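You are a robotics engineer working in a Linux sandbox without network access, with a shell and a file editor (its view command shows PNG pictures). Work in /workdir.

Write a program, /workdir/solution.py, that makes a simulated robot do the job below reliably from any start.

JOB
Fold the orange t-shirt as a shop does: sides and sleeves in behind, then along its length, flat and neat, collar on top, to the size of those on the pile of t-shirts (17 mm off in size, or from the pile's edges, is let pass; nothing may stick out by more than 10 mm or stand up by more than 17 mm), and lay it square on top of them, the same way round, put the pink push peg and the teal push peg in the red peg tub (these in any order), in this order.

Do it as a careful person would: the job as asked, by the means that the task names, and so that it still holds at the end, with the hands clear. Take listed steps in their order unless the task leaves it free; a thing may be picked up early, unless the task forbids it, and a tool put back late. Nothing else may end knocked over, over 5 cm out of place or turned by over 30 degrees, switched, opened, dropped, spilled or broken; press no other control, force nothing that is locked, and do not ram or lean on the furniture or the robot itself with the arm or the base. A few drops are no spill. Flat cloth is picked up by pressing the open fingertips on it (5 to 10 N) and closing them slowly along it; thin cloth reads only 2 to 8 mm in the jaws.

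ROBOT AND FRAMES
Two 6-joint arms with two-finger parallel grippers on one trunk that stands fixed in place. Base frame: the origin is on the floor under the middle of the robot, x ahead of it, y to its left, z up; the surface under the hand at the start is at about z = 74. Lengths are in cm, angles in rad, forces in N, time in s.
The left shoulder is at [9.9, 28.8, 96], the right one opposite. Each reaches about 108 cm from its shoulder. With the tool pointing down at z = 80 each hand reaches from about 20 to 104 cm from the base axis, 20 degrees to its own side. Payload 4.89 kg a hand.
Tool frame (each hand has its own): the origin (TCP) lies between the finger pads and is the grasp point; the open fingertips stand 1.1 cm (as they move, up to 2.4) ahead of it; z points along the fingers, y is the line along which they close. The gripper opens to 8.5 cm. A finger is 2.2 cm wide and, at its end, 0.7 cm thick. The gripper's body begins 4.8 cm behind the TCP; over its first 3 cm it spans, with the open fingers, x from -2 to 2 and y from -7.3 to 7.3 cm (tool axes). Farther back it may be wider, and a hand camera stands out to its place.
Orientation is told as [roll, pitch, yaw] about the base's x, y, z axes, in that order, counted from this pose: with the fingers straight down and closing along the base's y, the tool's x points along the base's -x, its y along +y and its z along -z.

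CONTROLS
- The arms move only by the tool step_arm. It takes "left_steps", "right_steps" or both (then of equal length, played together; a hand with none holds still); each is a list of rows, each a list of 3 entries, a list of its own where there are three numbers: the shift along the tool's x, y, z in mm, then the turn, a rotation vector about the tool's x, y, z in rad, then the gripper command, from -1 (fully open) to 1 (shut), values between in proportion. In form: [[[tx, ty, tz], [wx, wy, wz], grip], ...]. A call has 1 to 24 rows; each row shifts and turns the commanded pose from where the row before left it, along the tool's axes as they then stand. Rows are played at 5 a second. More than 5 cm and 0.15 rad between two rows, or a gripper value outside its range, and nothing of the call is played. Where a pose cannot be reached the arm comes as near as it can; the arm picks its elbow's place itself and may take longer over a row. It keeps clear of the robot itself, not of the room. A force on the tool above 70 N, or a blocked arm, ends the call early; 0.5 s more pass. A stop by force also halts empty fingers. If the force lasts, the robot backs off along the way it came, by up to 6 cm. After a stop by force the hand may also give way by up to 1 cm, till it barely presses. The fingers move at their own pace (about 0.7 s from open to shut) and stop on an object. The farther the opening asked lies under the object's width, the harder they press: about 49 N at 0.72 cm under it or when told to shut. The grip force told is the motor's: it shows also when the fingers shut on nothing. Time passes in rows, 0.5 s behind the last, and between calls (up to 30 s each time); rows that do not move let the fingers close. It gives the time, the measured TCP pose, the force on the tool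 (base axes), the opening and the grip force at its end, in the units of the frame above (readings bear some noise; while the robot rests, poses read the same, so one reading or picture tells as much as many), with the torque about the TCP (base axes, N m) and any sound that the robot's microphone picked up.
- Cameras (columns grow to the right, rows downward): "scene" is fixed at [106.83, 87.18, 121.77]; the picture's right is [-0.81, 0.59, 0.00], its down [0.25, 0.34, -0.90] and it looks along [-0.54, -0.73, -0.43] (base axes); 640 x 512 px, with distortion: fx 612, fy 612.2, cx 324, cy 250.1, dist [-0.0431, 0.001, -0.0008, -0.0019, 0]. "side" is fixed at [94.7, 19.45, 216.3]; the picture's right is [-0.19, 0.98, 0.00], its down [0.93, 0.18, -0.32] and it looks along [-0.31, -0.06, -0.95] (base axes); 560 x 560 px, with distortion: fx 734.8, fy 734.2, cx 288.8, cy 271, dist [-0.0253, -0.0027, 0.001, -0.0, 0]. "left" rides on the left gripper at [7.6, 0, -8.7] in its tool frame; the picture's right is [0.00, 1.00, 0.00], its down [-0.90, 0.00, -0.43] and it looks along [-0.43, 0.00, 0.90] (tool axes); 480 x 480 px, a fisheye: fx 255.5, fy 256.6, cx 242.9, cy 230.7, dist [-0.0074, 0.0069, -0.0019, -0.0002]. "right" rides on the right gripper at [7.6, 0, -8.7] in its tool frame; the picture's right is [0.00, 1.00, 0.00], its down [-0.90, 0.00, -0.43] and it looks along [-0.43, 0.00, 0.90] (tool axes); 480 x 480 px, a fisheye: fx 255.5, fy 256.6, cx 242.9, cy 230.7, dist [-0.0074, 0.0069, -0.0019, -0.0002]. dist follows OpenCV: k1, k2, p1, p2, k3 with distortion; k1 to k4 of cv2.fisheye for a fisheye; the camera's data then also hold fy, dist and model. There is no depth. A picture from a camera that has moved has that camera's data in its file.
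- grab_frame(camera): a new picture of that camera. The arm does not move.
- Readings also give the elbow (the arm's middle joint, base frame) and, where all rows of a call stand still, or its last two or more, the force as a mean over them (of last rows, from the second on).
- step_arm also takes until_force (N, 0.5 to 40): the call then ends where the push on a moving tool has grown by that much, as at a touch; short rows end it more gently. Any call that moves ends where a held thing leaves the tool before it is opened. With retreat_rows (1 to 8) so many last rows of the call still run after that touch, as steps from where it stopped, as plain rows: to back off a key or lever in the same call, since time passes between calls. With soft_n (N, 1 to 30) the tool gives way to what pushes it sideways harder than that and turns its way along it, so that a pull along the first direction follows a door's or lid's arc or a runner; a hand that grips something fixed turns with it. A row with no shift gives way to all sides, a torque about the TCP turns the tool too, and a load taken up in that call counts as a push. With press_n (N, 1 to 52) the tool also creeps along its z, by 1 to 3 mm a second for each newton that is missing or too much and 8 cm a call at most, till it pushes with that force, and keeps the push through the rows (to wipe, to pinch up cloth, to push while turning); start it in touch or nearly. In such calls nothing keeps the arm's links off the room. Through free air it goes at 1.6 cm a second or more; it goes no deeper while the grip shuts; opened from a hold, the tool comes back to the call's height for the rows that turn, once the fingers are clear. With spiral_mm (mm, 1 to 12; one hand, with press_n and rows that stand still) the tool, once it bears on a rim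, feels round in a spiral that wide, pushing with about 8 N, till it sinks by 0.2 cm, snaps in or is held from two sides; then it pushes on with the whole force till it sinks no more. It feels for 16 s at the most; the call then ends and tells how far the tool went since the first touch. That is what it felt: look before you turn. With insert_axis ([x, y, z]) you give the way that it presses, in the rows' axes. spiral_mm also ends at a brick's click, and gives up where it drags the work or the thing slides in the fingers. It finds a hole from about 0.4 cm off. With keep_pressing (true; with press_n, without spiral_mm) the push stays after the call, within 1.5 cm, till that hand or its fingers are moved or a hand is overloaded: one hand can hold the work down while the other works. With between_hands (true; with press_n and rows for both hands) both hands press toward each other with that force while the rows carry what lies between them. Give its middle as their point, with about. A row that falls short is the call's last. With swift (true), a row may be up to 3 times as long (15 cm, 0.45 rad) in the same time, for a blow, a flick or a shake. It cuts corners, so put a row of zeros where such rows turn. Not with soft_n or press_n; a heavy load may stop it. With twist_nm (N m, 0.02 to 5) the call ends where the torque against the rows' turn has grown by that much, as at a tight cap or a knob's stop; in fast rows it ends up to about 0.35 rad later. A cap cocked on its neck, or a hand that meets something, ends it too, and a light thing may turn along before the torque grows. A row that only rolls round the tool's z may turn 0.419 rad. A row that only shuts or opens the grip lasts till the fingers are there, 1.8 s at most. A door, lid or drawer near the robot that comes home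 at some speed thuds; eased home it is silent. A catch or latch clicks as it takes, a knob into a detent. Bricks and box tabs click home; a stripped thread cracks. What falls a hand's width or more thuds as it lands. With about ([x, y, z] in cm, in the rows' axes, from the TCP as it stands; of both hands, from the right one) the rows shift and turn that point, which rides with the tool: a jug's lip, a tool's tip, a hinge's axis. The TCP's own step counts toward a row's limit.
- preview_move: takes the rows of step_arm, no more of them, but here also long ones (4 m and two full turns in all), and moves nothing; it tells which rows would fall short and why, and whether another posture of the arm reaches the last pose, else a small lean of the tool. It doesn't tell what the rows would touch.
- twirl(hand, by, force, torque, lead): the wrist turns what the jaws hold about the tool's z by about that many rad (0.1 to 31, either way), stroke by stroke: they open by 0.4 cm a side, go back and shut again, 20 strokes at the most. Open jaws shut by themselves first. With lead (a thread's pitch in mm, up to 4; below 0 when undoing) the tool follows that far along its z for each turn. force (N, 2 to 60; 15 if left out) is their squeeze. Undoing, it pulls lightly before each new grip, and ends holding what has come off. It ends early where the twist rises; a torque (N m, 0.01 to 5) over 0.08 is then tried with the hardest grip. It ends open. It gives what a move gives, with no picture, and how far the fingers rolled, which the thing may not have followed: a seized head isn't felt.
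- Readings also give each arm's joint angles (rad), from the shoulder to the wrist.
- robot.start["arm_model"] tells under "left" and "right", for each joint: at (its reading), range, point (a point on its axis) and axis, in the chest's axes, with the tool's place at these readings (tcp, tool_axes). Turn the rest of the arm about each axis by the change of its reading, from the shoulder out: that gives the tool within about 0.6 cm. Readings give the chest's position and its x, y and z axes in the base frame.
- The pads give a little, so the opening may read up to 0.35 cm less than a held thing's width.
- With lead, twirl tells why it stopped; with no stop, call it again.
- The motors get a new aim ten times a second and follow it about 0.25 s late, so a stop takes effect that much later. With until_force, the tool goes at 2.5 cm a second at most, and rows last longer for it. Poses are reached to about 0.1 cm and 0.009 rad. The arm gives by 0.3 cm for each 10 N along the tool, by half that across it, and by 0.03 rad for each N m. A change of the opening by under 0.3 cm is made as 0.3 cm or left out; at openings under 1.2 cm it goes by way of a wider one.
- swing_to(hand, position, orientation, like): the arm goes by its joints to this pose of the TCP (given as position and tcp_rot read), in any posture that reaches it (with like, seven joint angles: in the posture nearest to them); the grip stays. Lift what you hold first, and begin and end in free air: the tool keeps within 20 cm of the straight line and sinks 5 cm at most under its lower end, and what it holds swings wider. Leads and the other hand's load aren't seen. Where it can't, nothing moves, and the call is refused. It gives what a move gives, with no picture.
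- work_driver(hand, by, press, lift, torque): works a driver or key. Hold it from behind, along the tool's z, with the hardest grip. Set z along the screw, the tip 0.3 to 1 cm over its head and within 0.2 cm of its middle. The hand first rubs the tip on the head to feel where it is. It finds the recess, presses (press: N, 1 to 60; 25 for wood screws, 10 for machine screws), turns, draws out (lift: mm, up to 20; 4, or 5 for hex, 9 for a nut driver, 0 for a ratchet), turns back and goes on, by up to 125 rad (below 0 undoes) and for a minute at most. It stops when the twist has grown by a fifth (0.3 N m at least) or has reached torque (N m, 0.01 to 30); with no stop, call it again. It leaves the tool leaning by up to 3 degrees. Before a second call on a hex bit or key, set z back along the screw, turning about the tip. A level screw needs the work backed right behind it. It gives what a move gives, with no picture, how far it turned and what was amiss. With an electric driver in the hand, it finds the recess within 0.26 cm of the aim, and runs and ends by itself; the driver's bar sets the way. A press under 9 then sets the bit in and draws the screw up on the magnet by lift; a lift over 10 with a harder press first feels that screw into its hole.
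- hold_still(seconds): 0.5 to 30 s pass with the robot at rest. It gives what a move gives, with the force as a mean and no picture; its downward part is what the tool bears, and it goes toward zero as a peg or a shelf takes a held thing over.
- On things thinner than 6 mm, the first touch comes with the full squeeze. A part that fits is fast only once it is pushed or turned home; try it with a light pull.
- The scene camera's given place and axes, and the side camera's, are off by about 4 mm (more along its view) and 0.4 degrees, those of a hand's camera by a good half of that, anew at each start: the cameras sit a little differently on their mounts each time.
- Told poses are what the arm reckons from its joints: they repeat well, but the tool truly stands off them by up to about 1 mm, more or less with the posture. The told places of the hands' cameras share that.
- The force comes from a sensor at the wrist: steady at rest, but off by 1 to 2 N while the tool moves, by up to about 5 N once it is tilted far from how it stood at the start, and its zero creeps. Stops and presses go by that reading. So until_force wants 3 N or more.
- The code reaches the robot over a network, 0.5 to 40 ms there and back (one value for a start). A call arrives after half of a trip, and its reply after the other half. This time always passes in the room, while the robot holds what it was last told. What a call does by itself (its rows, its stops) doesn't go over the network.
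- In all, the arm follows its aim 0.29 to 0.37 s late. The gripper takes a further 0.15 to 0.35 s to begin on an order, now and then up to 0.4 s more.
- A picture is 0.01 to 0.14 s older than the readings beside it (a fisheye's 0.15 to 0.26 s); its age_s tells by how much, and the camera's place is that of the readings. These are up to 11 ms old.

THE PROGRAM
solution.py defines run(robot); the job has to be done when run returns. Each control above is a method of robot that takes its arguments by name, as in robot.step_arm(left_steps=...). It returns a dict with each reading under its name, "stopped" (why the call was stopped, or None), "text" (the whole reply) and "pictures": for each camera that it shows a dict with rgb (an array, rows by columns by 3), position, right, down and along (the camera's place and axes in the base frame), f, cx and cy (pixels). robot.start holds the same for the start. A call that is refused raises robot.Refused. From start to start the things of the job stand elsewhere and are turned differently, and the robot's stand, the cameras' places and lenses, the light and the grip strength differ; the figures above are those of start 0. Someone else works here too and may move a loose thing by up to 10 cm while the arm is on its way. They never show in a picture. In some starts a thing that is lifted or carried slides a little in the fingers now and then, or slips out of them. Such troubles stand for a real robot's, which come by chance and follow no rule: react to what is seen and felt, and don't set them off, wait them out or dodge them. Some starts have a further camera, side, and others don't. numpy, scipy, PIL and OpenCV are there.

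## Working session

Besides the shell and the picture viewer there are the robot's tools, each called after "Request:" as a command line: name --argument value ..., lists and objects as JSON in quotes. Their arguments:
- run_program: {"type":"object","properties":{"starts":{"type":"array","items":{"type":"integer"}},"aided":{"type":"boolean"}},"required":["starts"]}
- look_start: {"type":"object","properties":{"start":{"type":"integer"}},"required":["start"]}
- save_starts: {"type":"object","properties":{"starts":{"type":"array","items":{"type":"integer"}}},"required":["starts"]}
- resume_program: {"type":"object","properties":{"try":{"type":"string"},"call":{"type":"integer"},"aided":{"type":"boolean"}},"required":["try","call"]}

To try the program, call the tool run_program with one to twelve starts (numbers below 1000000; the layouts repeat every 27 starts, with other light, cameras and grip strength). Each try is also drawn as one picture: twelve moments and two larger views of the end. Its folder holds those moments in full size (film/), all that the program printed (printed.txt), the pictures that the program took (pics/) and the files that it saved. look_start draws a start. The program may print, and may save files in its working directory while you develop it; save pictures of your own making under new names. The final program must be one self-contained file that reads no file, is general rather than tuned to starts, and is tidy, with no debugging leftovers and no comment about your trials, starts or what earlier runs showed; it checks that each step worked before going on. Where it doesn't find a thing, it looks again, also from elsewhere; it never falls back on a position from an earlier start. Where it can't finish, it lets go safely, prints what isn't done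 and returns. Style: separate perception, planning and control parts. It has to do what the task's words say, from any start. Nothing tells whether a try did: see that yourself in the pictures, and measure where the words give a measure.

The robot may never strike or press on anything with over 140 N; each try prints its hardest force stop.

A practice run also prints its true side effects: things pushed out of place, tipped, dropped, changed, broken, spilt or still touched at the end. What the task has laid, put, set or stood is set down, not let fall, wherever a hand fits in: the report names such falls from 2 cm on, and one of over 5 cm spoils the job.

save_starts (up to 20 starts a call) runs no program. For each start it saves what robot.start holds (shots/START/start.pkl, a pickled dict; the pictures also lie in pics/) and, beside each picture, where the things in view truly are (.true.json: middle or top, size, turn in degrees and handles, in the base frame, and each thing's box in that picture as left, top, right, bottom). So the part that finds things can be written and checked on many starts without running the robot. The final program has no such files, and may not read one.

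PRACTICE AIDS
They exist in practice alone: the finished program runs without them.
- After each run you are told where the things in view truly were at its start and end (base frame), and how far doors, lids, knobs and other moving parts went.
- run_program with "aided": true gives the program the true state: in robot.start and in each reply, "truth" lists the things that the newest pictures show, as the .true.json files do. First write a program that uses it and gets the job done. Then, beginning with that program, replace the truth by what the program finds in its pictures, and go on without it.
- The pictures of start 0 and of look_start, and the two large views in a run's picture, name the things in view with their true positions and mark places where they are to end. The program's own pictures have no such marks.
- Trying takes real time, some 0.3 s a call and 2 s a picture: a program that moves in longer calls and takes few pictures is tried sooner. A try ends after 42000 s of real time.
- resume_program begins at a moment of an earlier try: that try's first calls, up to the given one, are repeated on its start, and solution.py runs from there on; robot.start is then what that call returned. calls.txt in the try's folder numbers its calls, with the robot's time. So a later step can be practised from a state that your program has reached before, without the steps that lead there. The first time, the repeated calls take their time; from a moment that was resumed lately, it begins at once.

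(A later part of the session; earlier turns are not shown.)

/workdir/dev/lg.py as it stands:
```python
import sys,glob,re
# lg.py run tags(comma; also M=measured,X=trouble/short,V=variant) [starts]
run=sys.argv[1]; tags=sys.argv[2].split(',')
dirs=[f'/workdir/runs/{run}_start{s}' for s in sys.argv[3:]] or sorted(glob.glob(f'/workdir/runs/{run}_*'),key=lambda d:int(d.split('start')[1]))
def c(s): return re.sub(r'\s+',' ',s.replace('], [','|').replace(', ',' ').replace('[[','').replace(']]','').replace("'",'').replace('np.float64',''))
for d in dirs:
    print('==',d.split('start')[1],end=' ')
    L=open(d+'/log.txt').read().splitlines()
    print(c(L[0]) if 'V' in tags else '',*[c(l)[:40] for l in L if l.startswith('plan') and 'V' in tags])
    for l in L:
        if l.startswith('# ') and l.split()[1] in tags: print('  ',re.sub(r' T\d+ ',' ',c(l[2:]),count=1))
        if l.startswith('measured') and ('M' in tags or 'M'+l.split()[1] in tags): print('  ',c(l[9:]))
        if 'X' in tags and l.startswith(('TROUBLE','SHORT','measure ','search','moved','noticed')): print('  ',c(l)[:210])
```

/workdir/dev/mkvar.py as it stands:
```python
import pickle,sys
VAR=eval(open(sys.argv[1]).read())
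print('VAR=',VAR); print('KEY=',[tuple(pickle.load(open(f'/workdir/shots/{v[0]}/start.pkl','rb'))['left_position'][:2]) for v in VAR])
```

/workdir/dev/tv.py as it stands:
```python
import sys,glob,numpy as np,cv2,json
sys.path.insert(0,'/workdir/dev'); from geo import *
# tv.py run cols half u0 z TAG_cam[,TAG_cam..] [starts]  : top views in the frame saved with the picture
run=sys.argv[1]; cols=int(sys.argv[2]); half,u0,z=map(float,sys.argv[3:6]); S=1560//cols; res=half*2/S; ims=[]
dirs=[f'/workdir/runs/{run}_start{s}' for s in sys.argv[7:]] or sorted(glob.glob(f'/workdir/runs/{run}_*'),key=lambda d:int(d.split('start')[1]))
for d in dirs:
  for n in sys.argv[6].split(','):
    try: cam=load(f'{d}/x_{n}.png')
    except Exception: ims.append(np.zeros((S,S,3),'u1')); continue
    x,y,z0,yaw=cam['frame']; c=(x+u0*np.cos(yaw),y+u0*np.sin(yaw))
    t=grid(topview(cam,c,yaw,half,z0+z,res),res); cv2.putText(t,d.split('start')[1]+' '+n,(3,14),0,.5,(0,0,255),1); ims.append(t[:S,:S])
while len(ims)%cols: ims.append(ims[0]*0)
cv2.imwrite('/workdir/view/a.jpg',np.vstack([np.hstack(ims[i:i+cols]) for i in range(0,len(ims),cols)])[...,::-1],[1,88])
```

Request:
run_program --starts '[5,32,59,0,20,13,7,17,24,2,9,1]' --aided true

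```text
start 5: the program ran to its end; ended at 257 s after 181 calls; force stops 0; side effects: none; picture: runs/017_start5/film.png
truly, at the start (base frame, cm): orange t-shirt middle [68.6, 5.1, 74.2], its own corners (two of the hem, then the upper outer ends) [[43.6, 18.8, 74.2], [47.7, -14.3, 74.2], [83.1, -18.6, 74.3], [76.9, 31.5, 74.3]], the middle of its top edge [88.7, 7.5, 74.2], 100% lying open; pink push peg middle [56.0, 49.1, 74.8], turned -80.0 degrees; red peg tub top [77.8, 42.5, 74.4], turned -104.0 degrees; teal push peg middle [64.8, -17.4, 74.8], turned -157.0 degrees; red peg tub middle [77.8, 42.5, 76.5], turned -104.0 degrees; folded blue t-shirt middle [65.6, -40.3, 79.2], turned -60.0 degrees; folded yellow t-shirt middle [65.8, -40.0, 77.1], turned -59.0 degrees
truly, at the end (base frame, cm): orange t-shirt middle [65.3, -41.1, 81.5], its own corners (two of the hem, then the upper outer ends) [[72.1, -34.2, 81.5], [74.2, -39.1, 81.2], [66.4, -34.7, 82.4], [69.0, -44.7, 81.2]], the middle of its top edge [73.4, -35.9, 83.4], 25% lying open; pink push peg middle [75.7, 43.3, 75.2], turned 76.0 degrees; red peg tub top [77.8, 42.5, 74.4], turned -104.0 degrees; teal push peg middle [79.3, 41.8, 75.2], turned -103.0 degrees; folded blue t-shirt middle [65.7, -40.3, 79.2], turned -60.0 degrees; folded yellow t-shirt middle [65.8, -40.0, 77.1], turned -59.0 degrees; folded green t-shirt middle [65.7, -40.9, 75.0], turned -62.0 degrees; red peg tub middle [77.8, 42.5, 76.5], turned -104.0 degrees

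start 32: the program ran to its end; ended at 226 s after 169 calls; force stops 0; side effects: none; picture: runs/017_start32/film.png
truly, at the start (base frame, cm): orange t-shirt middle [68.6, 5.1, 74.2], its own corners (two of the hem, then the upper outer ends) [[43.6, 18.8, 74.2], [47.6, -14.3, 74.2], [83.1, -18.6, 74.3], [76.9, 31.5, 74.3]], the middle of its top edge [88.7, 7.5, 74.2], 100% lying open; pink push peg middle [56.0, 49.1, 74.8], turned -80.0 degrees; red peg tub top [77.9, 42.5, 74.4], turned -104.0 degrees; teal push peg middle [64.8, -17.4, 74.8], turned -157.0 degrees; red peg tub middle [77.9, 42.5, 76.5], turned -104.0 degrees; folded blue t-shirt middle [65.6, -40.3, 79.2], turned -60.0 degrees; folded yellow t-shirt middle [65.8, -40.1, 77.1], turned -59.0 degrees; folded green t-shirt middle [65.6, -40.9, 75.0], turned -62.0 degrees
truly, at the end (base frame, cm): orange t-shirt middle [58.0, -37.5, 79.2], its own corners (two of the hem, then the upper outer ends) [[54.8, -22.1, 75.1], [60.9, -23.6, 74.6], [58.5, -43.6, 82.0], [48.2, -32.9, 74.9]], the middle of its top edge [68.6, -36.8, 80.4], 34% lying open; pink push peg middle [76.1, 42.9, 75.2], turned 77.0 degrees; red peg tub top [77.9, 42.5, 74.4], turned -104.0 degrees; teal push peg middle [79.8, 41.8, 75.2], turned -104.0 degrees; folded blue t-shirt middle [65.6, -40.3, 79.2], turned -60.0 degrees; folded yellow t-shirt middle [65.8, -40.1, 77.1], turned -59.0 degrees; folded green t-shirt middle [65.6, -40.9, 75.0], turned -62.0 degrees; red peg tub middle [77.9, 42.5, 76.5], turned -104.0 degrees

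start 59: the program ran to its end; ended at 62 s after 29 calls; force stops 0; side effects: none; picture: runs/017_start59/film.png
truly, at the start (base frame, cm): orange t-shirt middle [68.6, 5.1, 74.2], its own corners (two of the hem, then the upper outer ends) [[43.6, 18.8, 74.2], [47.6, -14.3, 74.2], [83.1, -18.6, 74.3], [76.9, 31.5, 74.3]], the middle of its top edge [88.7, 7.5, 74.2], 100% lying open; pink push peg middle [56.0, 49.1, 74.8], turned -80.0 degrees; red peg tub top [77.9, 42.5, 74.4], turned -104.0 degrees; teal push peg middle [64.8, -17.4, 74.8], turned -157.0 degrees; folded blue t-shirt middle [65.6, -40.3, 79.2], turned -60.0 degrees; folded yellow t-shirt middle [65.8, -40.1, 77.1], turned -59.0 degrees; folded green t-shirt middle [65.6, -40.9, 75.0], turned -62.0 degrees; red peg tub middle [77.9, 42.5, 76.5], turned -104.0 degrees
truly, at the end (base frame, cm): orange t-shirt middle [56.5, 35.9, 76.6], its own corners (two of the hem, then the upper outer ends) [[73.6, 39.4, 74.5], [75.2, 41.3, 75.7], [45.4, 35.4, 74.7], [49.5, 30.3, 74.1]], the middle of its top edge [38.2, 35.0, 72.4], 22% lying open; pink push peg middle [56.0, 49.1, 74.8], turned -80.0 degrees; red peg tub top [77.3, 42.3, 74.4], turned -104.0 degrees; teal push peg middle [64.8, -17.4, 74.8], turned -157.0 degrees; folded blue t-shirt middle [65.6, -40.3, 79.2], turned -60.0 degrees; folded yellow t-shirt middle [65.8, -40.1, 77.1], turned -59.0 degrees; folded green t-shirt middle [65.6, -40.9, 75.0], turned -62.0 degrees; red peg tub middle [77.3, 42.3, 76.5], turned -104.0 degrees
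Stopped because the arms did not get through a move (they fell short). Not done: folding the shirt onto the pile; putting the pink peg in the tub; putting the teal peg in the tub.

start 0: the program ran to its end; ended at 238 s after 176 calls; force stops 0; side effects: none; picture: runs/017_start0/film.png
truly, at the start (base frame, cm): orange t-shirt middle [72.7, 5.3, 74.2], its own corners (two of the hem, then the upper outer ends) [[47.7, 19.0, 74.2], [51.7, -14.0, 74.2], [87.1, -18.4, 74.3], [81.1, 31.7, 74.3]], the middle of its top edge [92.8, 7.7, 74.2], 100% lying open; pink push peg middle [55.0, 38.9, 74.8], turned 28.0 degrees; red peg tub top [71.6, 47.3, 74.4], turned -126.0 degrees; teal push peg middle [51.9, -24.8, 74.8], turned -50.0 degrees; red peg tub middle [71.6, 47.3, 76.5], turned -126.0 degrees
truly, at the end (base frame, cm): orange t-shirt middle [72.5, -40.3, 81.5], its own corners (two of the hem, then the upper outer ends) [[78.6, -34.9, 81.9], [81.0, -37.1, 81.6], [72.3, -33.8, 81.9], [75.2, -43.3, 81.7]], the middle of its top edge [82.2, -35.6, 80.5], 26% lying open; pink push peg middle [70.0, 48.5, 75.2], turned 53.0 degrees; red peg tub top [71.6, 47.3, 74.4], turned -126.0 degrees; teal push peg middle [73.1, 46.3, 75.2], turned 55.0 degrees; red peg tub middle [71.6, 47.3, 76.5], turned -126.0 degrees; folded blue t-shirt middle [73.6, -40.4, 79.2], turned -60.0 degrees; folded yellow t-shirt middle [73.7, -40.1, 77.1], turned -58.0 degrees; folded green t-shirt middle [73.6, -40.9, 75.0], turned -61.0 degrees

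start 20: the program ran to its end; ended at 288 s after 199 calls; force stops 0; side effects: none; picture: runs/017_start20/film.png
truly, at the start (base frame, cm): orange t-shirt middle [79.6, 4.4, 74.2], its own corners (two of the hem, then the upper outer ends) [[55.3, 19.3, 74.2], [57.8, -13.9, 74.2], [92.9, -19.9, 74.3], [89.2, 30.4, 74.3]], the middle of its top edge [99.8, 5.9, 74.2], 100% lying open; pink push peg middle [55.5, 46.5, 74.8], turned 155.0 degrees; red peg tub top [79.0, 42.2, 74.4], turned -111.0 degrees; teal push peg middle [48.1, -26.5, 74.8], turned -82.0 degrees; red peg tub middle [79.0, 42.2, 76.5], turned -111.0 degrees; folded blue t-shirt middle [70.1, -34.0, 79.2], turned -91.0 degrees; folded yellow t-shirt middle [70.7, -33.5, 77.1], turned -90.0 degrees; folded green t-shirt middle [70.1, -34.3, 75.0], turned -93.0 degrees
truly, at the end (base frame, cm): orange t-shirt middle [69.7, -33.9, 81.4], its own corners (two of the hem, then the upper outer ends) [[78.8, -31.8, 80.9], [78.2, -37.6, 81.2], [71.0, -29.6, 81.2], [72.7, -39.5, 82.0]], the middle of its top edge [80.9, -34.7, 81.0], 27% lying open; pink push peg middle [77.1, 42.8, 75.2], turned -110.0 degrees; red peg tub top [79.0, 42.2, 74.4], turned -111.0 degrees; teal push peg middle [80.6, 41.2, 75.2], turned -111.0 degrees; folded blue t-shirt middle [70.1, -34.0, 79.2], turned -91.0 degrees; folded yellow t-shirt middle [70.7, -33.5, 77.1], turned -90.0 degrees; folded green t-shirt middle [70.1, -34.3, 75.0], turned -93.0 degrees; red peg tub middle [79.0, 42.2, 76.5], turned -111.0 degrees

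start 13: the program ran to its end; ended at 301 s after 209 calls; force stops 0; side effects: none; picture: runs/017_start13/film.png
truly, at the start (base frame, cm): orange t-shirt middle [73.6, 0.1, 74.2], its own corners (two of the hem, then the upper outer ends) [[48.6, 13.8, 74.2], [52.6, -19.3, 74.2], [88.1, -23.6, 74.3], [81.9, 26.5, 74.3]], the middle of its top edge [93.7, 2.5, 74.2], 100% lying open; pink push peg middle [65.1, 23.0, 74.8], turned 18.0 degrees; red peg tub top [73.7, 40.9, 74.4], turned -101.0 degrees; teal push peg middle [58.5, -38.5, 74.8], turned 85.0 degrees; red peg tub middle [73.7, 40.9, 76.5], turned -101.0 degrees; folded blue t-shirt middle [76.8, -43.2, 79.2], turned -59.0 degrees; folded yellow t-shirt middle [76.9, -43.0, 77.1], turned -58.0 degrees
truly, at the end (base frame, cm): orange t-shirt middle [75.0, -44.2, 81.5], its own corners (two of the hem, then the upper outer ends) [[80.1, -35.8, 81.4], [84.8, -45.0, 80.9], [76.1, -40.0, 81.2], [81.2, -46.2, 82.0]], the middle of its top edge [84.7, -38.1, 80.9], 28% lying open; pink push peg middle [72.0, 41.1, 75.2], turned 79.0 degrees; red peg tub top [73.7, 40.9, 74.4], turned -101.0 degrees; teal push peg middle [75.7, 40.4, 75.2], turned 78.0 degrees; folded blue t-shirt middle [76.1, -43.6, 79.2], turned -57.0 degrees; folded yellow t-shirt middle [76.1, -43.3, 77.1], turned -56.0 degrees; red peg tub middle [73.7, 40.9, 76.5], turned -101.0 degrees; folded green t-shirt middle [76.0, -43.9, 75.0], turned -59.0 degrees

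start 7: the program ran to its end; ended at 231 s after 201 calls; force stops 0; side effects: none; picture: runs/017_start7/film.png
truly, at the start (base frame, cm): orange t-shirt middle [72.5, -3.7, 74.2], its own corners (two of the hem, then the upper outer ends) [[46.7, 8.5, 74.2], [52.7, -24.3, 74.2], [88.3, -26.5, 74.3], [79.2, 23.2, 74.3]], the middle of its top edge [92.5, 0.0, 74.2], 100% lying open; pink push peg middle [50.5, 42.0, 74.8], turned 116.0 degrees; red peg tub top [56.1, 25.1, 74.4], turned -108.0 degrees; teal push peg middle [48.3, -32.7, 74.8], turned 98.0 degrees; red peg tub middle [56.1, 25.1, 76.5], turned -108.0 degrees; folded blue t-shirt middle [72.8, -46.8, 79.2], turned -70.0 degrees; folded yellow t-shirt middle [73.1, -46.4, 77.1], turned -69.0 degrees; folded green t-shirt middle [72.8, -46.9, 75.0], turned -71.0 degrees
truly, at the end (base frame, cm): orange t-shirt middle [66.7, -43.9, 80.2], its own corners (two of the hem, then the upper outer ends) [[61.9, -31.1, 75.2], [67.8, -33.2, 74.8], [70.7, -54.6, 80.9], [69.7, -41.1, 80.7]], the middle of its top edge [80.5, -44.2, 80.4], 34% lying open; pink push peg middle [50.5, 42.0, 74.8], turned 116.0 degrees; red peg tub top [56.1, 25.1, 74.4], turned -108.0 degrees; teal push peg middle [48.3, -32.7, 74.8], turned 98.0 degrees; folded blue t-shirt middle [70.9, -47.0, 79.2], turned -74.0 degrees; folded yellow t-shirt middle [71.3, -46.2, 77.1], turned -73.0 degrees; folded green t-shirt middle [71.0, -46.5, 75.0], turned -75.0 degrees; red peg tub middle [56.1, 25.1, 76.5], turned -108.0 degrees
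Stopped because the pile is not seen. Not done: folding the shirt onto the pile; putting the pink peg in the tub; putting the teal peg in the tub.

start 17: the program ran to its end; ended at 301 s after 210 calls; force stops 0; side effects: none; picture: runs/017_start17/film.png
truly, at the start (base frame, cm): orange t-shirt middle [83.6, 10.1, 74.2], its own corners (two of the hem, then the upper outer ends) [[58.6, 23.8, 74.2], [62.7, -9.3, 74.2], [98.1, -13.6, 74.3], [91.9, 36.5, 74.3]], the middle of its top edge [103.7, 12.5, 74.2], 100% lying open; pink push peg middle [66.5, 52.4, 74.8], turned -91.0 degrees; red peg tub top [77.3, 46.5, 74.4], turned -94.0 degrees; teal push peg middle [66.5, -18.8, 74.8], turned 10.0 degrees; red peg tub middle [77.3, 46.5, 76.5], turned -94.0 degrees; folded blue t-shirt middle [73.8, -36.4, 79.2], turned -92.0 degrees
truly, at the end (base frame, cm): orange t-shirt middle [71.2, -36.9, 81.5], its own corners (two of the hem, then the upper outer ends) [[80.4, -35.9, 81.2], [80.1, -40.6, 81.2], [72.2, -32.7, 81.8], [73.5, -42.3, 81.8]], the middle of its top edge [82.5, -38.4, 80.4], 26% lying open; pink push peg middle [74.7, 46.4, 75.2], turned -94.0 degrees; red peg tub top [76.9, 46.5, 74.4], turned -94.0 degrees; teal push peg middle [78.5, 46.3, 75.2], turned 85.0 degrees; folded blue t-shirt middle [73.0, -36.7, 79.2], turned -92.0 degrees; folded yellow t-shirt middle [73.6, -36.3, 77.1], turned -91.0 degrees; red peg tub middle [76.9, 46.5, 76.5], turned -94.0 degrees; folded green t-shirt middle [73.0, -36.9, 75.0], turned -93.0 degrees

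start 24: the program ran to its end; ended at 290 s after 207 calls; force stops 0; side effects: none; picture: runs/017_start24/film.png
truly, at the start (base frame, cm): orange t-shirt middle [82.5, -6.8, 74.2], its own corners (two of the hem, then the upper outer ends) [[57.0, 6.0, 74.2], [62.3, -26.9, 74.2], [97.8, -29.9, 74.3], [89.8, 19.9, 74.3]], the middle of its top edge [102.5, -3.6, 74.2], 100% lying open; pink push peg middle [66.0, 20.9, 74.8], turned -38.0 degrees; red peg tub top [74.3, 35.6, 74.4], turned -85.0 degrees; teal push peg middle [60.8, -52.0, 74.8], turned -127.0 degrees; red peg tub middle [74.3, 35.6, 76.5], turned -85.0 degrees
truly, at the end (base frame, cm): orange t-shirt middle [89.8, -51.4, 81.4], its own corners (two of the hem, then the upper outer ends) [[98.2, -45.0, 80.9], [100.5, -51.7, 81.2], [88.6, -46.0, 81.2], [95.0, -55.5, 81.9]], the middle of its top edge [100.0, -47.9, 80.4], 27% lying open; pink push peg middle [76.8, 36.1, 75.2], turned -85.0 degrees; red peg tub top [74.3, 35.6, 74.4], turned -85.0 degrees; teal push peg middle [73.0, 34.9, 75.2], turned 95.0 degrees; red peg tub middle [74.3, 35.6, 76.5], turned -85.0 degrees

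start 2: the program ran to its end; ended at 294 s after 217 calls; force stops 0; side effects: none; picture: runs/017_start2/film.png
truly, at the start (base frame, cm): orange t-shirt middle [68.9, -13.9, 74.2], its own corners (two of the hem, then the upper outer ends) [[44.7, 1.1, 74.2], [47.0, -32.1, 74.2], [82.1, -38.2, 74.3], [78.6, 12.1, 74.3]], the middle of its top edge [89.1, -12.4, 74.2], 100% lying open; pink push peg middle [53.2, 23.7, 74.8], turned -131.0 degrees; red peg tub top [73.1, 31.5, 74.4], turned -103.0 degrees; teal push peg middle [51.4, -42.7, 74.8], turned 15.0 degrees; red peg tub middle [73.1, 31.5, 76.5], turned -103.0 degrees
truly, at the end (base frame, cm): orange t-shirt middle [72.5, -48.7, 81.5], its own corners (two of the hem, then the upper outer ends) [[82.2, -51.1, 82.2], [79.2, -55.3, 81.2], [76.3, -45.2, 81.1], [73.3, -55.1, 81.7]], the middle of its top edge [81.0, -51.8, 82.7], 26% lying open; pink push peg middle [71.2, 31.9, 75.2], turned -102.0 degrees; red peg tub top [73.1, 31.5, 74.4], turned -103.0 degrees; teal push peg middle [74.9, 31.2, 75.2], turned 78.0 degrees; folded blue t-shirt middle [73.6, -49.6, 79.2], turned -111.0 degrees; folded yellow t-shirt middle [74.1, -49.3, 77.1], turned -110.0 degrees; folded green t-shirt middle [73.6, -49.4, 75.0], turned -112.0 degrees; red peg tub middle [73.1, 31.5, 76.5], turned -103.0 degrees

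start 9: the program ran to its end; ended at 194 s after 138 calls; force stops 0; side effects: none; picture: runs/017_start9/film.png
truly, at the start (base frame, cm): orange t-shirt middle [81.4, -0.5, 74.2], its own corners (two of the hem, then the upper outer ends) [[55.9, 12.3, 74.2], [61.1, -20.6, 74.2], [96.7, -23.6, 74.3], [88.8, 26.2, 74.3]], the middle of its top edge [101.4, 2.7, 74.2], 100% lying open; pink push peg middle [62.9, 42.0, 74.8], turned 11.0 degrees; red peg tub top [78.0, 37.9, 74.4], turned -97.0 degrees; teal push peg middle [67.1, -23.3, 74.8], turned 24.0 degrees; red peg tub middle [78.0, 37.9, 76.5], turned -97.0 degrees
truly, at the end (base frame, cm): orange t-shirt middle [55.3, 8.1, 74.7], its own corners (two of the hem, then the upper outer ends) [[49.9, 0.2, 73.8], [57.6, -0.3, 75.6], [50.5, 5.3, 74.8], [58.7, 1.9, 74.5]], the middle of its top edge [51.9, -4.0, 74.4], 26% lying open; pink push peg middle [62.9, 42.0, 74.8], turned 11.0 degrees; red peg tub top [78.0, 37.9, 74.4], turned -97.0 degrees; teal push peg middle [68.2, 15.0, 75.3], turned 2.0 degrees; folded blue t-shirt middle [78.1, -45.9, 79.2], turned -81.0 degrees; folded yellow t-shirt middle [78.7, -44.8, 77.1], turned -80.0 degrees; folded green t-shirt middle [78.4, -44.9, 75.0], turned -82.0 degrees; red peg tub middle [78.0, 37.9, 76.5], turned -97.0 degrees
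Stopped because an edge of the shirt is not where it should be. Not done: folding the shirt onto the pile; putting the pink peg in the tub; putting the teal peg in the tub.

start 1: the program ran to its end; ended at 58 s after 37 calls; force stops 0; side effects: none; picture: runs/017_start1/film.png
truly, at the start (base frame, cm): orange t-shirt middle [82.5, -3.8, 74.2], its own corners (two of the hem, then the upper outer ends) [[57.1, 9.2, 74.2], [62.1, -23.7, 74.2], [97.6, -27.1, 74.3], [90.1, 22.8, 74.3]], the middle of its top edge [102.6, -0.8, 74.2], 100% lying open; pink push peg middle [60.3, 28.2, 74.8], turned -85.0 degrees; red peg tub top [74.8, 27.7, 74.4], turned -103.0 degrees; teal push peg middle [63.2, -50.1, 74.8], turned 142.0 degrees; red peg tub middle [74.8, 27.7, 76.5], turned -103.0 degrees; folded blue t-shirt middle [83.4, -40.8, 79.2], turned -98.0 degrees; folded yellow t-shirt middle [84.0, -40.9, 77.1], turned -97.0 degrees; folded green t-shirt middle [83.3, -41.7, 75.0], turned -100.0 degrees
truly, at the end (base frame, cm): orange t-shirt middle [70.2, -8.9, 74.2], its own corners (two of the hem, then the upper outer ends) [[92.4, -3.5, 75.3], [93.5, -21.9, 74.2], [59.4, -30.9, 74.1], [58.1, -10.5, 75.2]], the middle of its top edge [53.6, -6.7, 69.3], 74% lying open; pink push peg middle [60.3, 28.2, 74.8], turned -85.0 degrees; red peg tub top [74.8, 27.7, 74.4], turned -103.0 degrees; teal push peg middle [63.2, -50.1, 74.8], turned 142.0 degrees; folded blue t-shirt middle [83.4, -40.8, 79.2], turned -98.0 degrees; folded yellow t-shirt middle [84.0, -40.9, 77.1], turned -97.0 degrees; folded green t-shirt middle [83.3, -41.7, 75.0], turned -100.0 degrees
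Stopped because the shirt's open side cannot be reached. Not done: folding the shirt onto the pile; putting the pink peg in the tub; putting the teal peg in the tub.
```

```bash
cd /workdir; python3 dev/lg.py 017 X,T4,MT4,T7,T8 | cut -c1-215
```

```text
== 0 
   T4 own 6.8 1.8 1.9|7.8 -1.4 1.5|2.1 6.1 1.7|-0.3 -3.5 1.5 cor 8.6 -9.0 2.0|8.7 7.7 1.2|-9.2 10.1 1.5|-10.5 -7.7 1.9 neck [5.5 -1.1 3.3] mid [-1.1 0.5 1.5] top 5.8 0.24
   T4 [-9.33 1.41] -5.9 w [19.19 18.4 17.61] skew -0.20 far [ 8.34 9.1 10.58] pile ([73.6 -40.4 79.2] 30.0)
   T4 own 6.8 1.8 1.9|7.8 -1.4 1.5|2.1 6.1 1.7|-0.3 -3.5 1.5 cor 8.6 -9.0 2.0|8.7 7.7 1.2|-9.2 10.1 1.5|-10.5 -7.7 1.9 neck [5.5 -1.1 3.3] mid [-1.1 0.5 1.5] top 5.8 0.24
   T7 own 7.0 1.8 1.7|7.9 -1.3 1.4|2.2 6.1 1.7|-0.3 -3.5 1.5 cor 9.0 -9.0 1.9|9.4 7.7 2.0|-9.3 9.8 1.2|-11.0 -7.7 1.4 neck [9.7 -0.7 0.3] mid [-1.0 0.5 1.3] top 3.2 0.26
== 1 
   TROUBLE the shirts open side cannot be reached
== 2 
   T4 own 9.1 1.5 2.0|7.7 -3.5 1.0|1.5 5.1 0.9|2.1 -5.3 1.5 cor 10.2 8.1 1.1|-9.0 10.5 0.0|-10.1 -8.3 2.4|7.4 -8.6 2.0 neck [8.3 0.5 2.5] mid [-0.8 0.5 1.3] top 4.9 0.26
   T4 [-9.22 0.88] -2.6 w [19.2 18.7 18.19] skew 0.61 far [ 8.96 9.59 10.13] pile ([57.2 -39.9 79.2] -23.0)
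   T4 own 9.1 1.5 2.0|7.7 -3.5 1.0|1.5 5.1 0.9|2.1 -5.3 1.5 cor 10.2 8.1 1.1|-9.0 10.5 0.0|-10.1 -8.3 2.4|7.4 -8.6 2.0 neck [8.3 0.5 2.5] mid [-0.8 0.5 1.3] top 4.9 0.26
   SHORT 6.7 3 [clock: 179.9 "right hand out of reach approached as far as the arm can: row 2 (row 2: the arm would meet the robots body; short by 2.8 cm and 0.0 rad)" "right joints allow a turn about the tools z 
   SHORT 6.7 2 [clock: 180.8 "right hand out of reach approached as far as the arm can: row 1 (row 1: the arm would meet the robots body; short by 2.7 cm and 0.0 rad)" "right joints allow a turn about the tools z 
   SHORT 6.8 2 [clock: 181.6 "right hand out of reach approached as far as the arm can: row 1 (row 1: the arm would meet the robots body; short by 2.7 cm and 0.0 rad)" "right joints allow a turn about the tools z 
   TROUBLE dev the arms did not get through a move (they fell short)
   search the pile is not seen
   search the pile is not seen
== 5 
   SHORT 5.1 8 [clock: 107.9 "right hand out of reach approached as far as the arm can: row 6 (row 6: the arm would meet the robots body; short by 0.4 cm and 0.0 rad)" "left joints allow a turn about the tools z o
   SHORT 4.7 2 [clock: 108.8 "right hand out of reach approached as far as the arm can: row 1 (row 1: the arm would meet the robots body; short by 2.1 cm and 0.0 rad)" "left joints allow a turn about the tools z o
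   T4 own 8.2 2.9 1.8|7.5 -2.4 1.1|2.8 5.6 2.3|0.2 -4.6 1.0 cor 8.8 -8.0 1.9|8.2 9.0 0.3|-10.2 10.0 1.4|-11.6 -7.8 1.4 neck [8.1 1.0 3.7] mid [-1.2 0.4 1.4] top 5.3 0.26
   T4 [-10.14 0.45] -3.9 w [18.72 18.02 17.31] skew -0.02 far [ 8.21 9.69 10.84] pile ([65.6 -40.3 79.2] 30.0)
   T4 own 8.2 2.9 1.8|7.5 -2.4 1.1|2.8 5.6 2.3|0.2 -4.6 1.0 cor 8.8 -8.0 1.9|8.2 9.0 0.3|-10.2 10.0 1.4|-11.6 -7.8 1.4 neck [8.1 1.0 3.7] mid [-1.2 0.4 1.4] top 5.3 0.26
   T7 own 8.2 2.9 1.7|7.5 -2.4 1.1|2.8 5.6 2.3|0.2 -4.6 1.0 cor 8.8 -8.0 1.7|8.2 9.0 0.2|-10.3 9.8 1.2|-11.7 -7.8 1.1 neck [8.4 1.0 3.5] mid [-1.2 0.5 1.3] top 5.2 0.26
   T8 own 8.7 2.2 1.3|8.0 -3.1 1.0|3.5 4.7 2.2|0.7 -5.2 1.0 cor 8.6 -9.0 1.3|8.4 8.6 0.2|-9.4 9.0 1.6|-11.0 -8.3 1.1 neck [8.9 0.1 3.2] mid [-0.7 -0.2 1.3] top 4.5 0.25
== 7 
   T4 own -4.7 19.3 -5.0|1.0 14.3 -5.2|-2.4 -7.4 0.8|0.6 5.8 0.5 cor 11.7 4.5 1.3|-9.5 21.4 -5.7|-14.9 10.6 -3.2|8.4 -9.2 2.0 neck [10.1 -0.5 0.2] mid [-3.1 4.2 0.0] top 4.1 0.35
   T4 [-10.09 5.48] -18.1 w [24.07 21.01 17.95] skew -3.79 far [ 9.76 10.48 11.73] pile ([69.1 -41.2 79.2] 24.0)
   T4 own -4.7 19.3 -5.0|1.0 14.3 -5.2|-2.4 -7.4 0.8|0.6 5.8 0.5 cor 11.7 4.5 1.3|-9.5 21.4 -5.7|-14.9 10.6 -3.2|8.4 -9.2 2.0 neck [10.1 -0.5 0.2] mid [-3.1 4.2 0.0] top 4.1 0.35
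   search the pile is not seen
   search the pile is not seen
   search the pile is not seen
   noticed pile [ 68.51 -37.93 74. ]
   moved pile
   search the pile is not seen
   search the pile is not seen
   search the pile is not seen
   search the pile is not seen
   search the pile is not seen
   search the pile is not seen
   search the pile is not seen
   search the pile is not seen
   TROUBLE the pile is not seen
   search the pile is not seen
   search the pile is not seen
   search the pile is not seen
   search the pile is not seen
   search the pile is not seen
   TROUBLE the pile is not seen
== 9 
   measure an edge of the shirt is not where it should be
   measure an edge of the shirt is not where it should be
   measure an edge of the shirt is not where it should be
   measure an edge of the shirt is not where it should be
   TROUBLE an edge of the shirt is not where it should be
== 13 
   SHORT 53.2 24 [clock: 37.7 right hand out of reach approached as far as the arm can: row 1 (row 1: the arm would meet the other arm; short by 1.1 cm and 0.017 rad) "left joints allow a turn about the tools z of
   T4 own 7.9 4.4 1.2|6.7 -5.8 0.7|2.3 3.1 1.0|3.1 -4.8 1.8 cor 9.6 -7.3 1.6|10.3 8.6 1.7|-10.0 10.3 0.5|-11.6 -8.2 1.3 neck [10.5 -0.1 0.8] mid [-1.0 0.3 1.3] top 3.7 0.29
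   T4 [-11.22 0.77] -3.7 w [19.24 19.29 19.33] skew 0.31 far [10.31 11.08 11.76] pile ([73.5 -39.2 79.2] 35.0)
   T4 own 7.9 4.4 1.2|6.7 -5.8 0.7|2.3 3.1 1.0|3.1 -4.8 1.8 cor 9.6 -7.3 1.6|10.3 8.6 1.7|-10.0 10.3 0.5|-11.6 -8.2 1.3 neck [10.5 -0.1 0.8] mid [-1.0 0.3 1.3] top 3.7 0.29
== 17 
   T4 own 7.6 1.3 1.0|7.5 -3.4 1.0|-0.6 4.4 1.6|0.9 -5.2 1.6 cor 10.7 -5.3 2.7|9.2 7.8 1.7|-10.4 9.5 1.5|-11.0 -9.1 0.4 neck [9.7 -1.1 0.2] mid [-1.5 0.2 1.3] top 4.1 0.26
   T4 [-10.7 -0.2] 0.3 w [19.76 18.94 18.12] skew 0.58 far [ 8.83 10.25 11.43] pile ([72.7 -29.9 79.2] 1.0)
   T4 own 7.6 1.3 1.0|7.5 -3.4 1.0|-0.6 4.4 1.6|0.9 -5.2 1.6 cor 10.7 -5.3 2.7|9.2 7.8 1.7|-10.4 9.5 1.5|-11.0 -9.1 0.4 neck [9.7 -1.1 0.2] mid [-1.5 0.2 1.3] top 4.1 0.26
   moved pile
== 20 
   T4 own 8.6 2.4 0.8|8.0 -3.3 0.9|0.5 4.5 1.0|2.4 -5.4 1.9 cor 9.8 8.7 2.4|-9.7 10.1 0.5|-10.7 -8.4 2.3|9.4 -7.9 2.7 neck [10.5 -0.3 1.3] mid [-0.8 0.1 1.2] top 3.5 0.27
   T4 [-10.67 0.25] -1.4 w [19.17 18.92 18.67] skew 0.01 far [10.18 11.07 11.95] pile ([70.1 -34.0 79.2] -1.0)
   T4 own 8.6 2.4 0.8|8.0 -3.3 0.9|0.5 4.5 1.0|2.4 -5.4 1.9 cor 9.8 8.7 2.4|-9.7 10.1 0.5|-10.7 -8.4 2.3|9.4 -7.9 2.7 neck [10.5 -0.3 1.3] mid [-0.8 0.1 1.2] top 3.5 0.27
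   SHORT 0.9 2 [clock: 185.9 "left joints allow a turn about the tools z of: [2.094 -3.84]" "right joints allow a turn about the tools z of: [4.712 -1.222]" stopped in row 2 (left hand): the held thing left the to
   T8 own 9.0 2.4 0.7|8.4 -3.4 1.0|1.2 4.5 1.0|2.9 -5.3 1.8 cor 10.5 9.0 1.5|-8.6 10.3 0.6|-9.9 -8.1 2.5|10.0 -8.3 1.2 neck [11.1 -0.5 0.8] mid [-0.1 0.2 1.2] top 3.2 0.27
== 24 
   noticed pile [ 83.02 -26.31 74. ]
   T4 own 8.1 2.5 0.7|7.5 -4.6 1.0|-1.0 5.4 1.0|0.9 -5.7 1.6 cor 6.6 -9.3 1.1|8.5 9.2 1.5|-10.5 9.8 1.8|-11.0 -8.6 2.0 neck [8.6 -0.8 0.2] mid [-2.1 0.1 1.3] top 3.8 0.26
   T4 [-10.45 0.18] -1.0 w [18.98 18.71 18.43] skew 0.05 far [ 7.94 8.82 10. ] pile ([83.6 -11.5 79.2] 1.0)
   T4 own 8.1 2.5 0.7|7.5 -4.6 1.0|-1.0 5.4 1.0|0.9 -5.7 1.6 cor 6.6 -9.3 1.1|8.5 9.2 1.5|-10.5 9.8 1.8|-11.0 -8.6 2.0 neck [8.6 -0.8 0.2] mid [-2.1 0.1 1.3] top 3.8 0.26
   TROUBLE dev there is no free way for the arms
   noticed pile [ 89.68 -42.71 74. ]
== 32 
   T4 own 0.3 21.2 -5.1|5.0 17.0 -5.8|-6.9 0.7 2.1|-10.4 14.8 -5.0 cor 9.8 12.7 -5.3|-4.3 24.1 -5.4|-14.8 10.3 -2.6|2.4 -8.9 1.2 neck [5.4 0.9 0.2] mid [-4.2 6.2 -0.8] top 3.9 0.34
   measure an edge of the shirt is not where it should be
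   T4 own 0.3 21.2 -5.1|5.0 17.0 -5.8|-6.9 0.7 2.1|-10.4 14.8 -5.0 cor 9.8 12.7 -5.3|-4.3 24.1 -5.4|-14.8 10.3 -2.6|2.4 -8.9 1.2 neck [5.4 0.9 0.2] mid [-4.2 6.2 -0.8] top 3.9 0.34
   T8 own 0.1 21.1 -5.1|4.6 16.7 -5.6|-7.7 0.8 1.8|-11.1 15.2 -5.3 cor 8.9 12.1 -5.3|-4.3 24.1 -5.4|-15.2 10.2 -3.5|-3.9 -8.7 0.6 neck [4.5 1.5 0.2] mid [-5.0 6.3 -1.0] top 3.5 0.34
   measure an edge of the shirt is not where it should be
== 59 
   SHORT 54.1 24 [clock: 38.1 left hand out of reach approached as far as the arm can: row 1 (row 1: the arm would meet the other arm; short by 1.5 cm and 0.035 rad) "left joints allow a turn about the tools z of:
   SHORT 53.2 24 [clock: 39.0 left hand out of reach approached as far as the arm can: row 1 (row 1: the arm would meet the other arm; short by 0.7 cm and 0.017 rad) "left joints allow a turn about the tools z of:
   SHORT 55.2 24 [clock: 40.0 left hand out of reach approached as far as the arm can: row 1 (row 1: the arm would meet the other arm; short by 2.3 cm and 0.052 rad) "left joints allow a turn about the tools z of:
   TROUBLE the arms did not get through a move (they fell short)
```

```bash
cd /workdir; python3 - <<'E'
import subprocess,cv2,numpy as np
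def f(a): subprocess.run('python3 dev/tv.py 017 5 15 0 1.3 '+a,shell=True); return cv2.imread('view/a.jpg')
a=f('T4_right 5 32 0 20 13 7 17 24 2 2'); 
subprocess.run('python3 dev/tv.py 017 5 15 0 1.3 T7_right,T8_right 5 0 20',shell=True)
b=cv2.imread('view/a.jpg'); S=312
cv2.imwrite('view/a.jpg',np.vstack([a,np.hstack([b[:S,:3*S],b[S:,:S],b[:S,:S]*0])]),[1,88])
E
```

```text
(no output)
```

View /workdir/view/a.jpg

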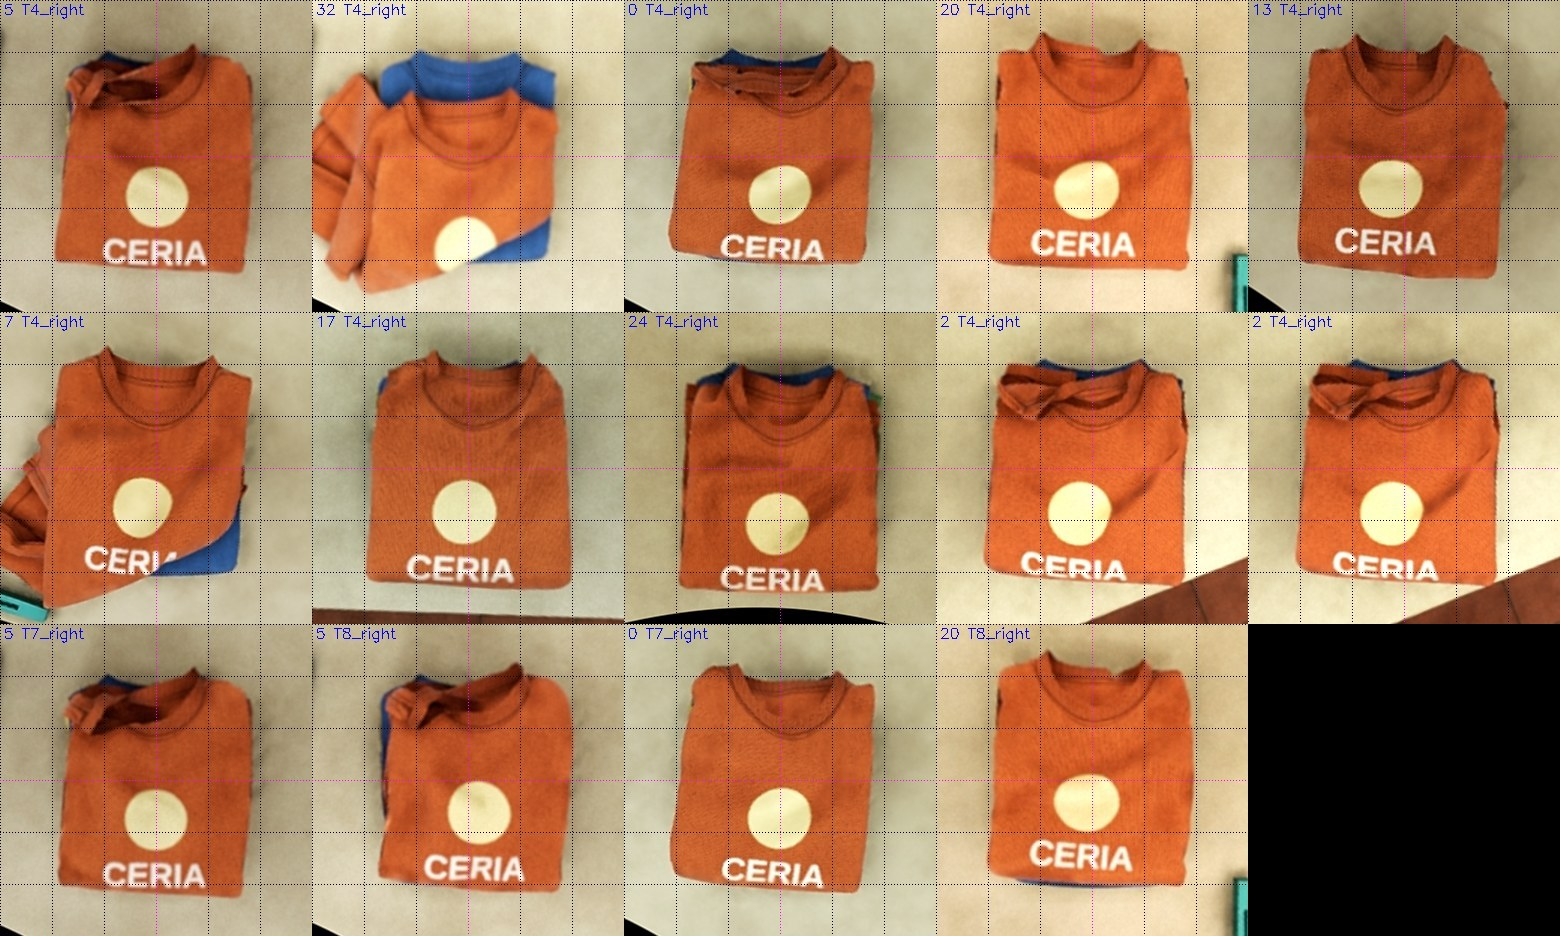

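```bash
cd /workdir; ls; wc -l src/*; cat dev/build.sh; cat dev/v11.txt
```

```text
__pycache__
dev
pics
runs
shots
solution.py
src
start0
view
  126 src/a_base.py
  197 src/b_see.py
  180 src/c_arm.py
  150 src/d_fold.py
  163 src/e_plan.py
  135 src/f_arms.py
  358 src/g_job.py
   65 src/x_dev.py
 1374 total
#!/bin/bash
# build.sh [variants file] [extra source]
cd /workdir; { cat src/[a-g]_*.py src/x_dev.py; if [ -n "$1" ]; then python3 dev/mkvar.py $1; else echo 'VAR=[];KEY=[]'; fi; [ -n "$2" ] && cat $2; } > solution.py; python3 -m py_compile solution.py && wc -l solution.py
[(5,dict(X=dict(pat=6,shift=(1,-1.5,0,-.6)))),
(32,dict(A=dict(on=37.2),T=dict(low=4.5,pitch=.6),X=dict(shift=(-1.5,0,.06,-.3)))),
(59,dict(A=dict(on=39.2),C=dict(hem=39.8),T=dict(low=3.2,track=[(1,0),(5,0),(5.5,4),(4.5,9)]))),
(0,dict(B=dict(wide=3.6),T=dict(low=3.0),X=dict(pat=10))),
(20,dict(B=dict(inset=-.3),C=dict(inset=-.4),X=dict(shift=(1.5,0,-.06,-.9)))),
(13,dict(B=dict(inset=-1.6,jaws=3.2),T=dict(bite=1.5))),
(7,dict(B=dict(track=[(3,1.0),(3.5,4),(3.5,8)]),T=dict(last=-.2))),
(17,dict(T=dict(pitch=.9))),
(24,dict(B=dict(jaws=3.2),C=dict(jaws=3.2),T=dict(pitch=.9,low=3.2))),
(2,dict(B=dict(up=3.5),T=dict(end=1.9))),
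(9,dict(B=dict(inset=-1.0,roll=0,jaws=2.6),T=dict(pitch=.8))),
(1,dict(A=dict(on=37.2),T=dict(pitch=.9,low=4.5)))]
```

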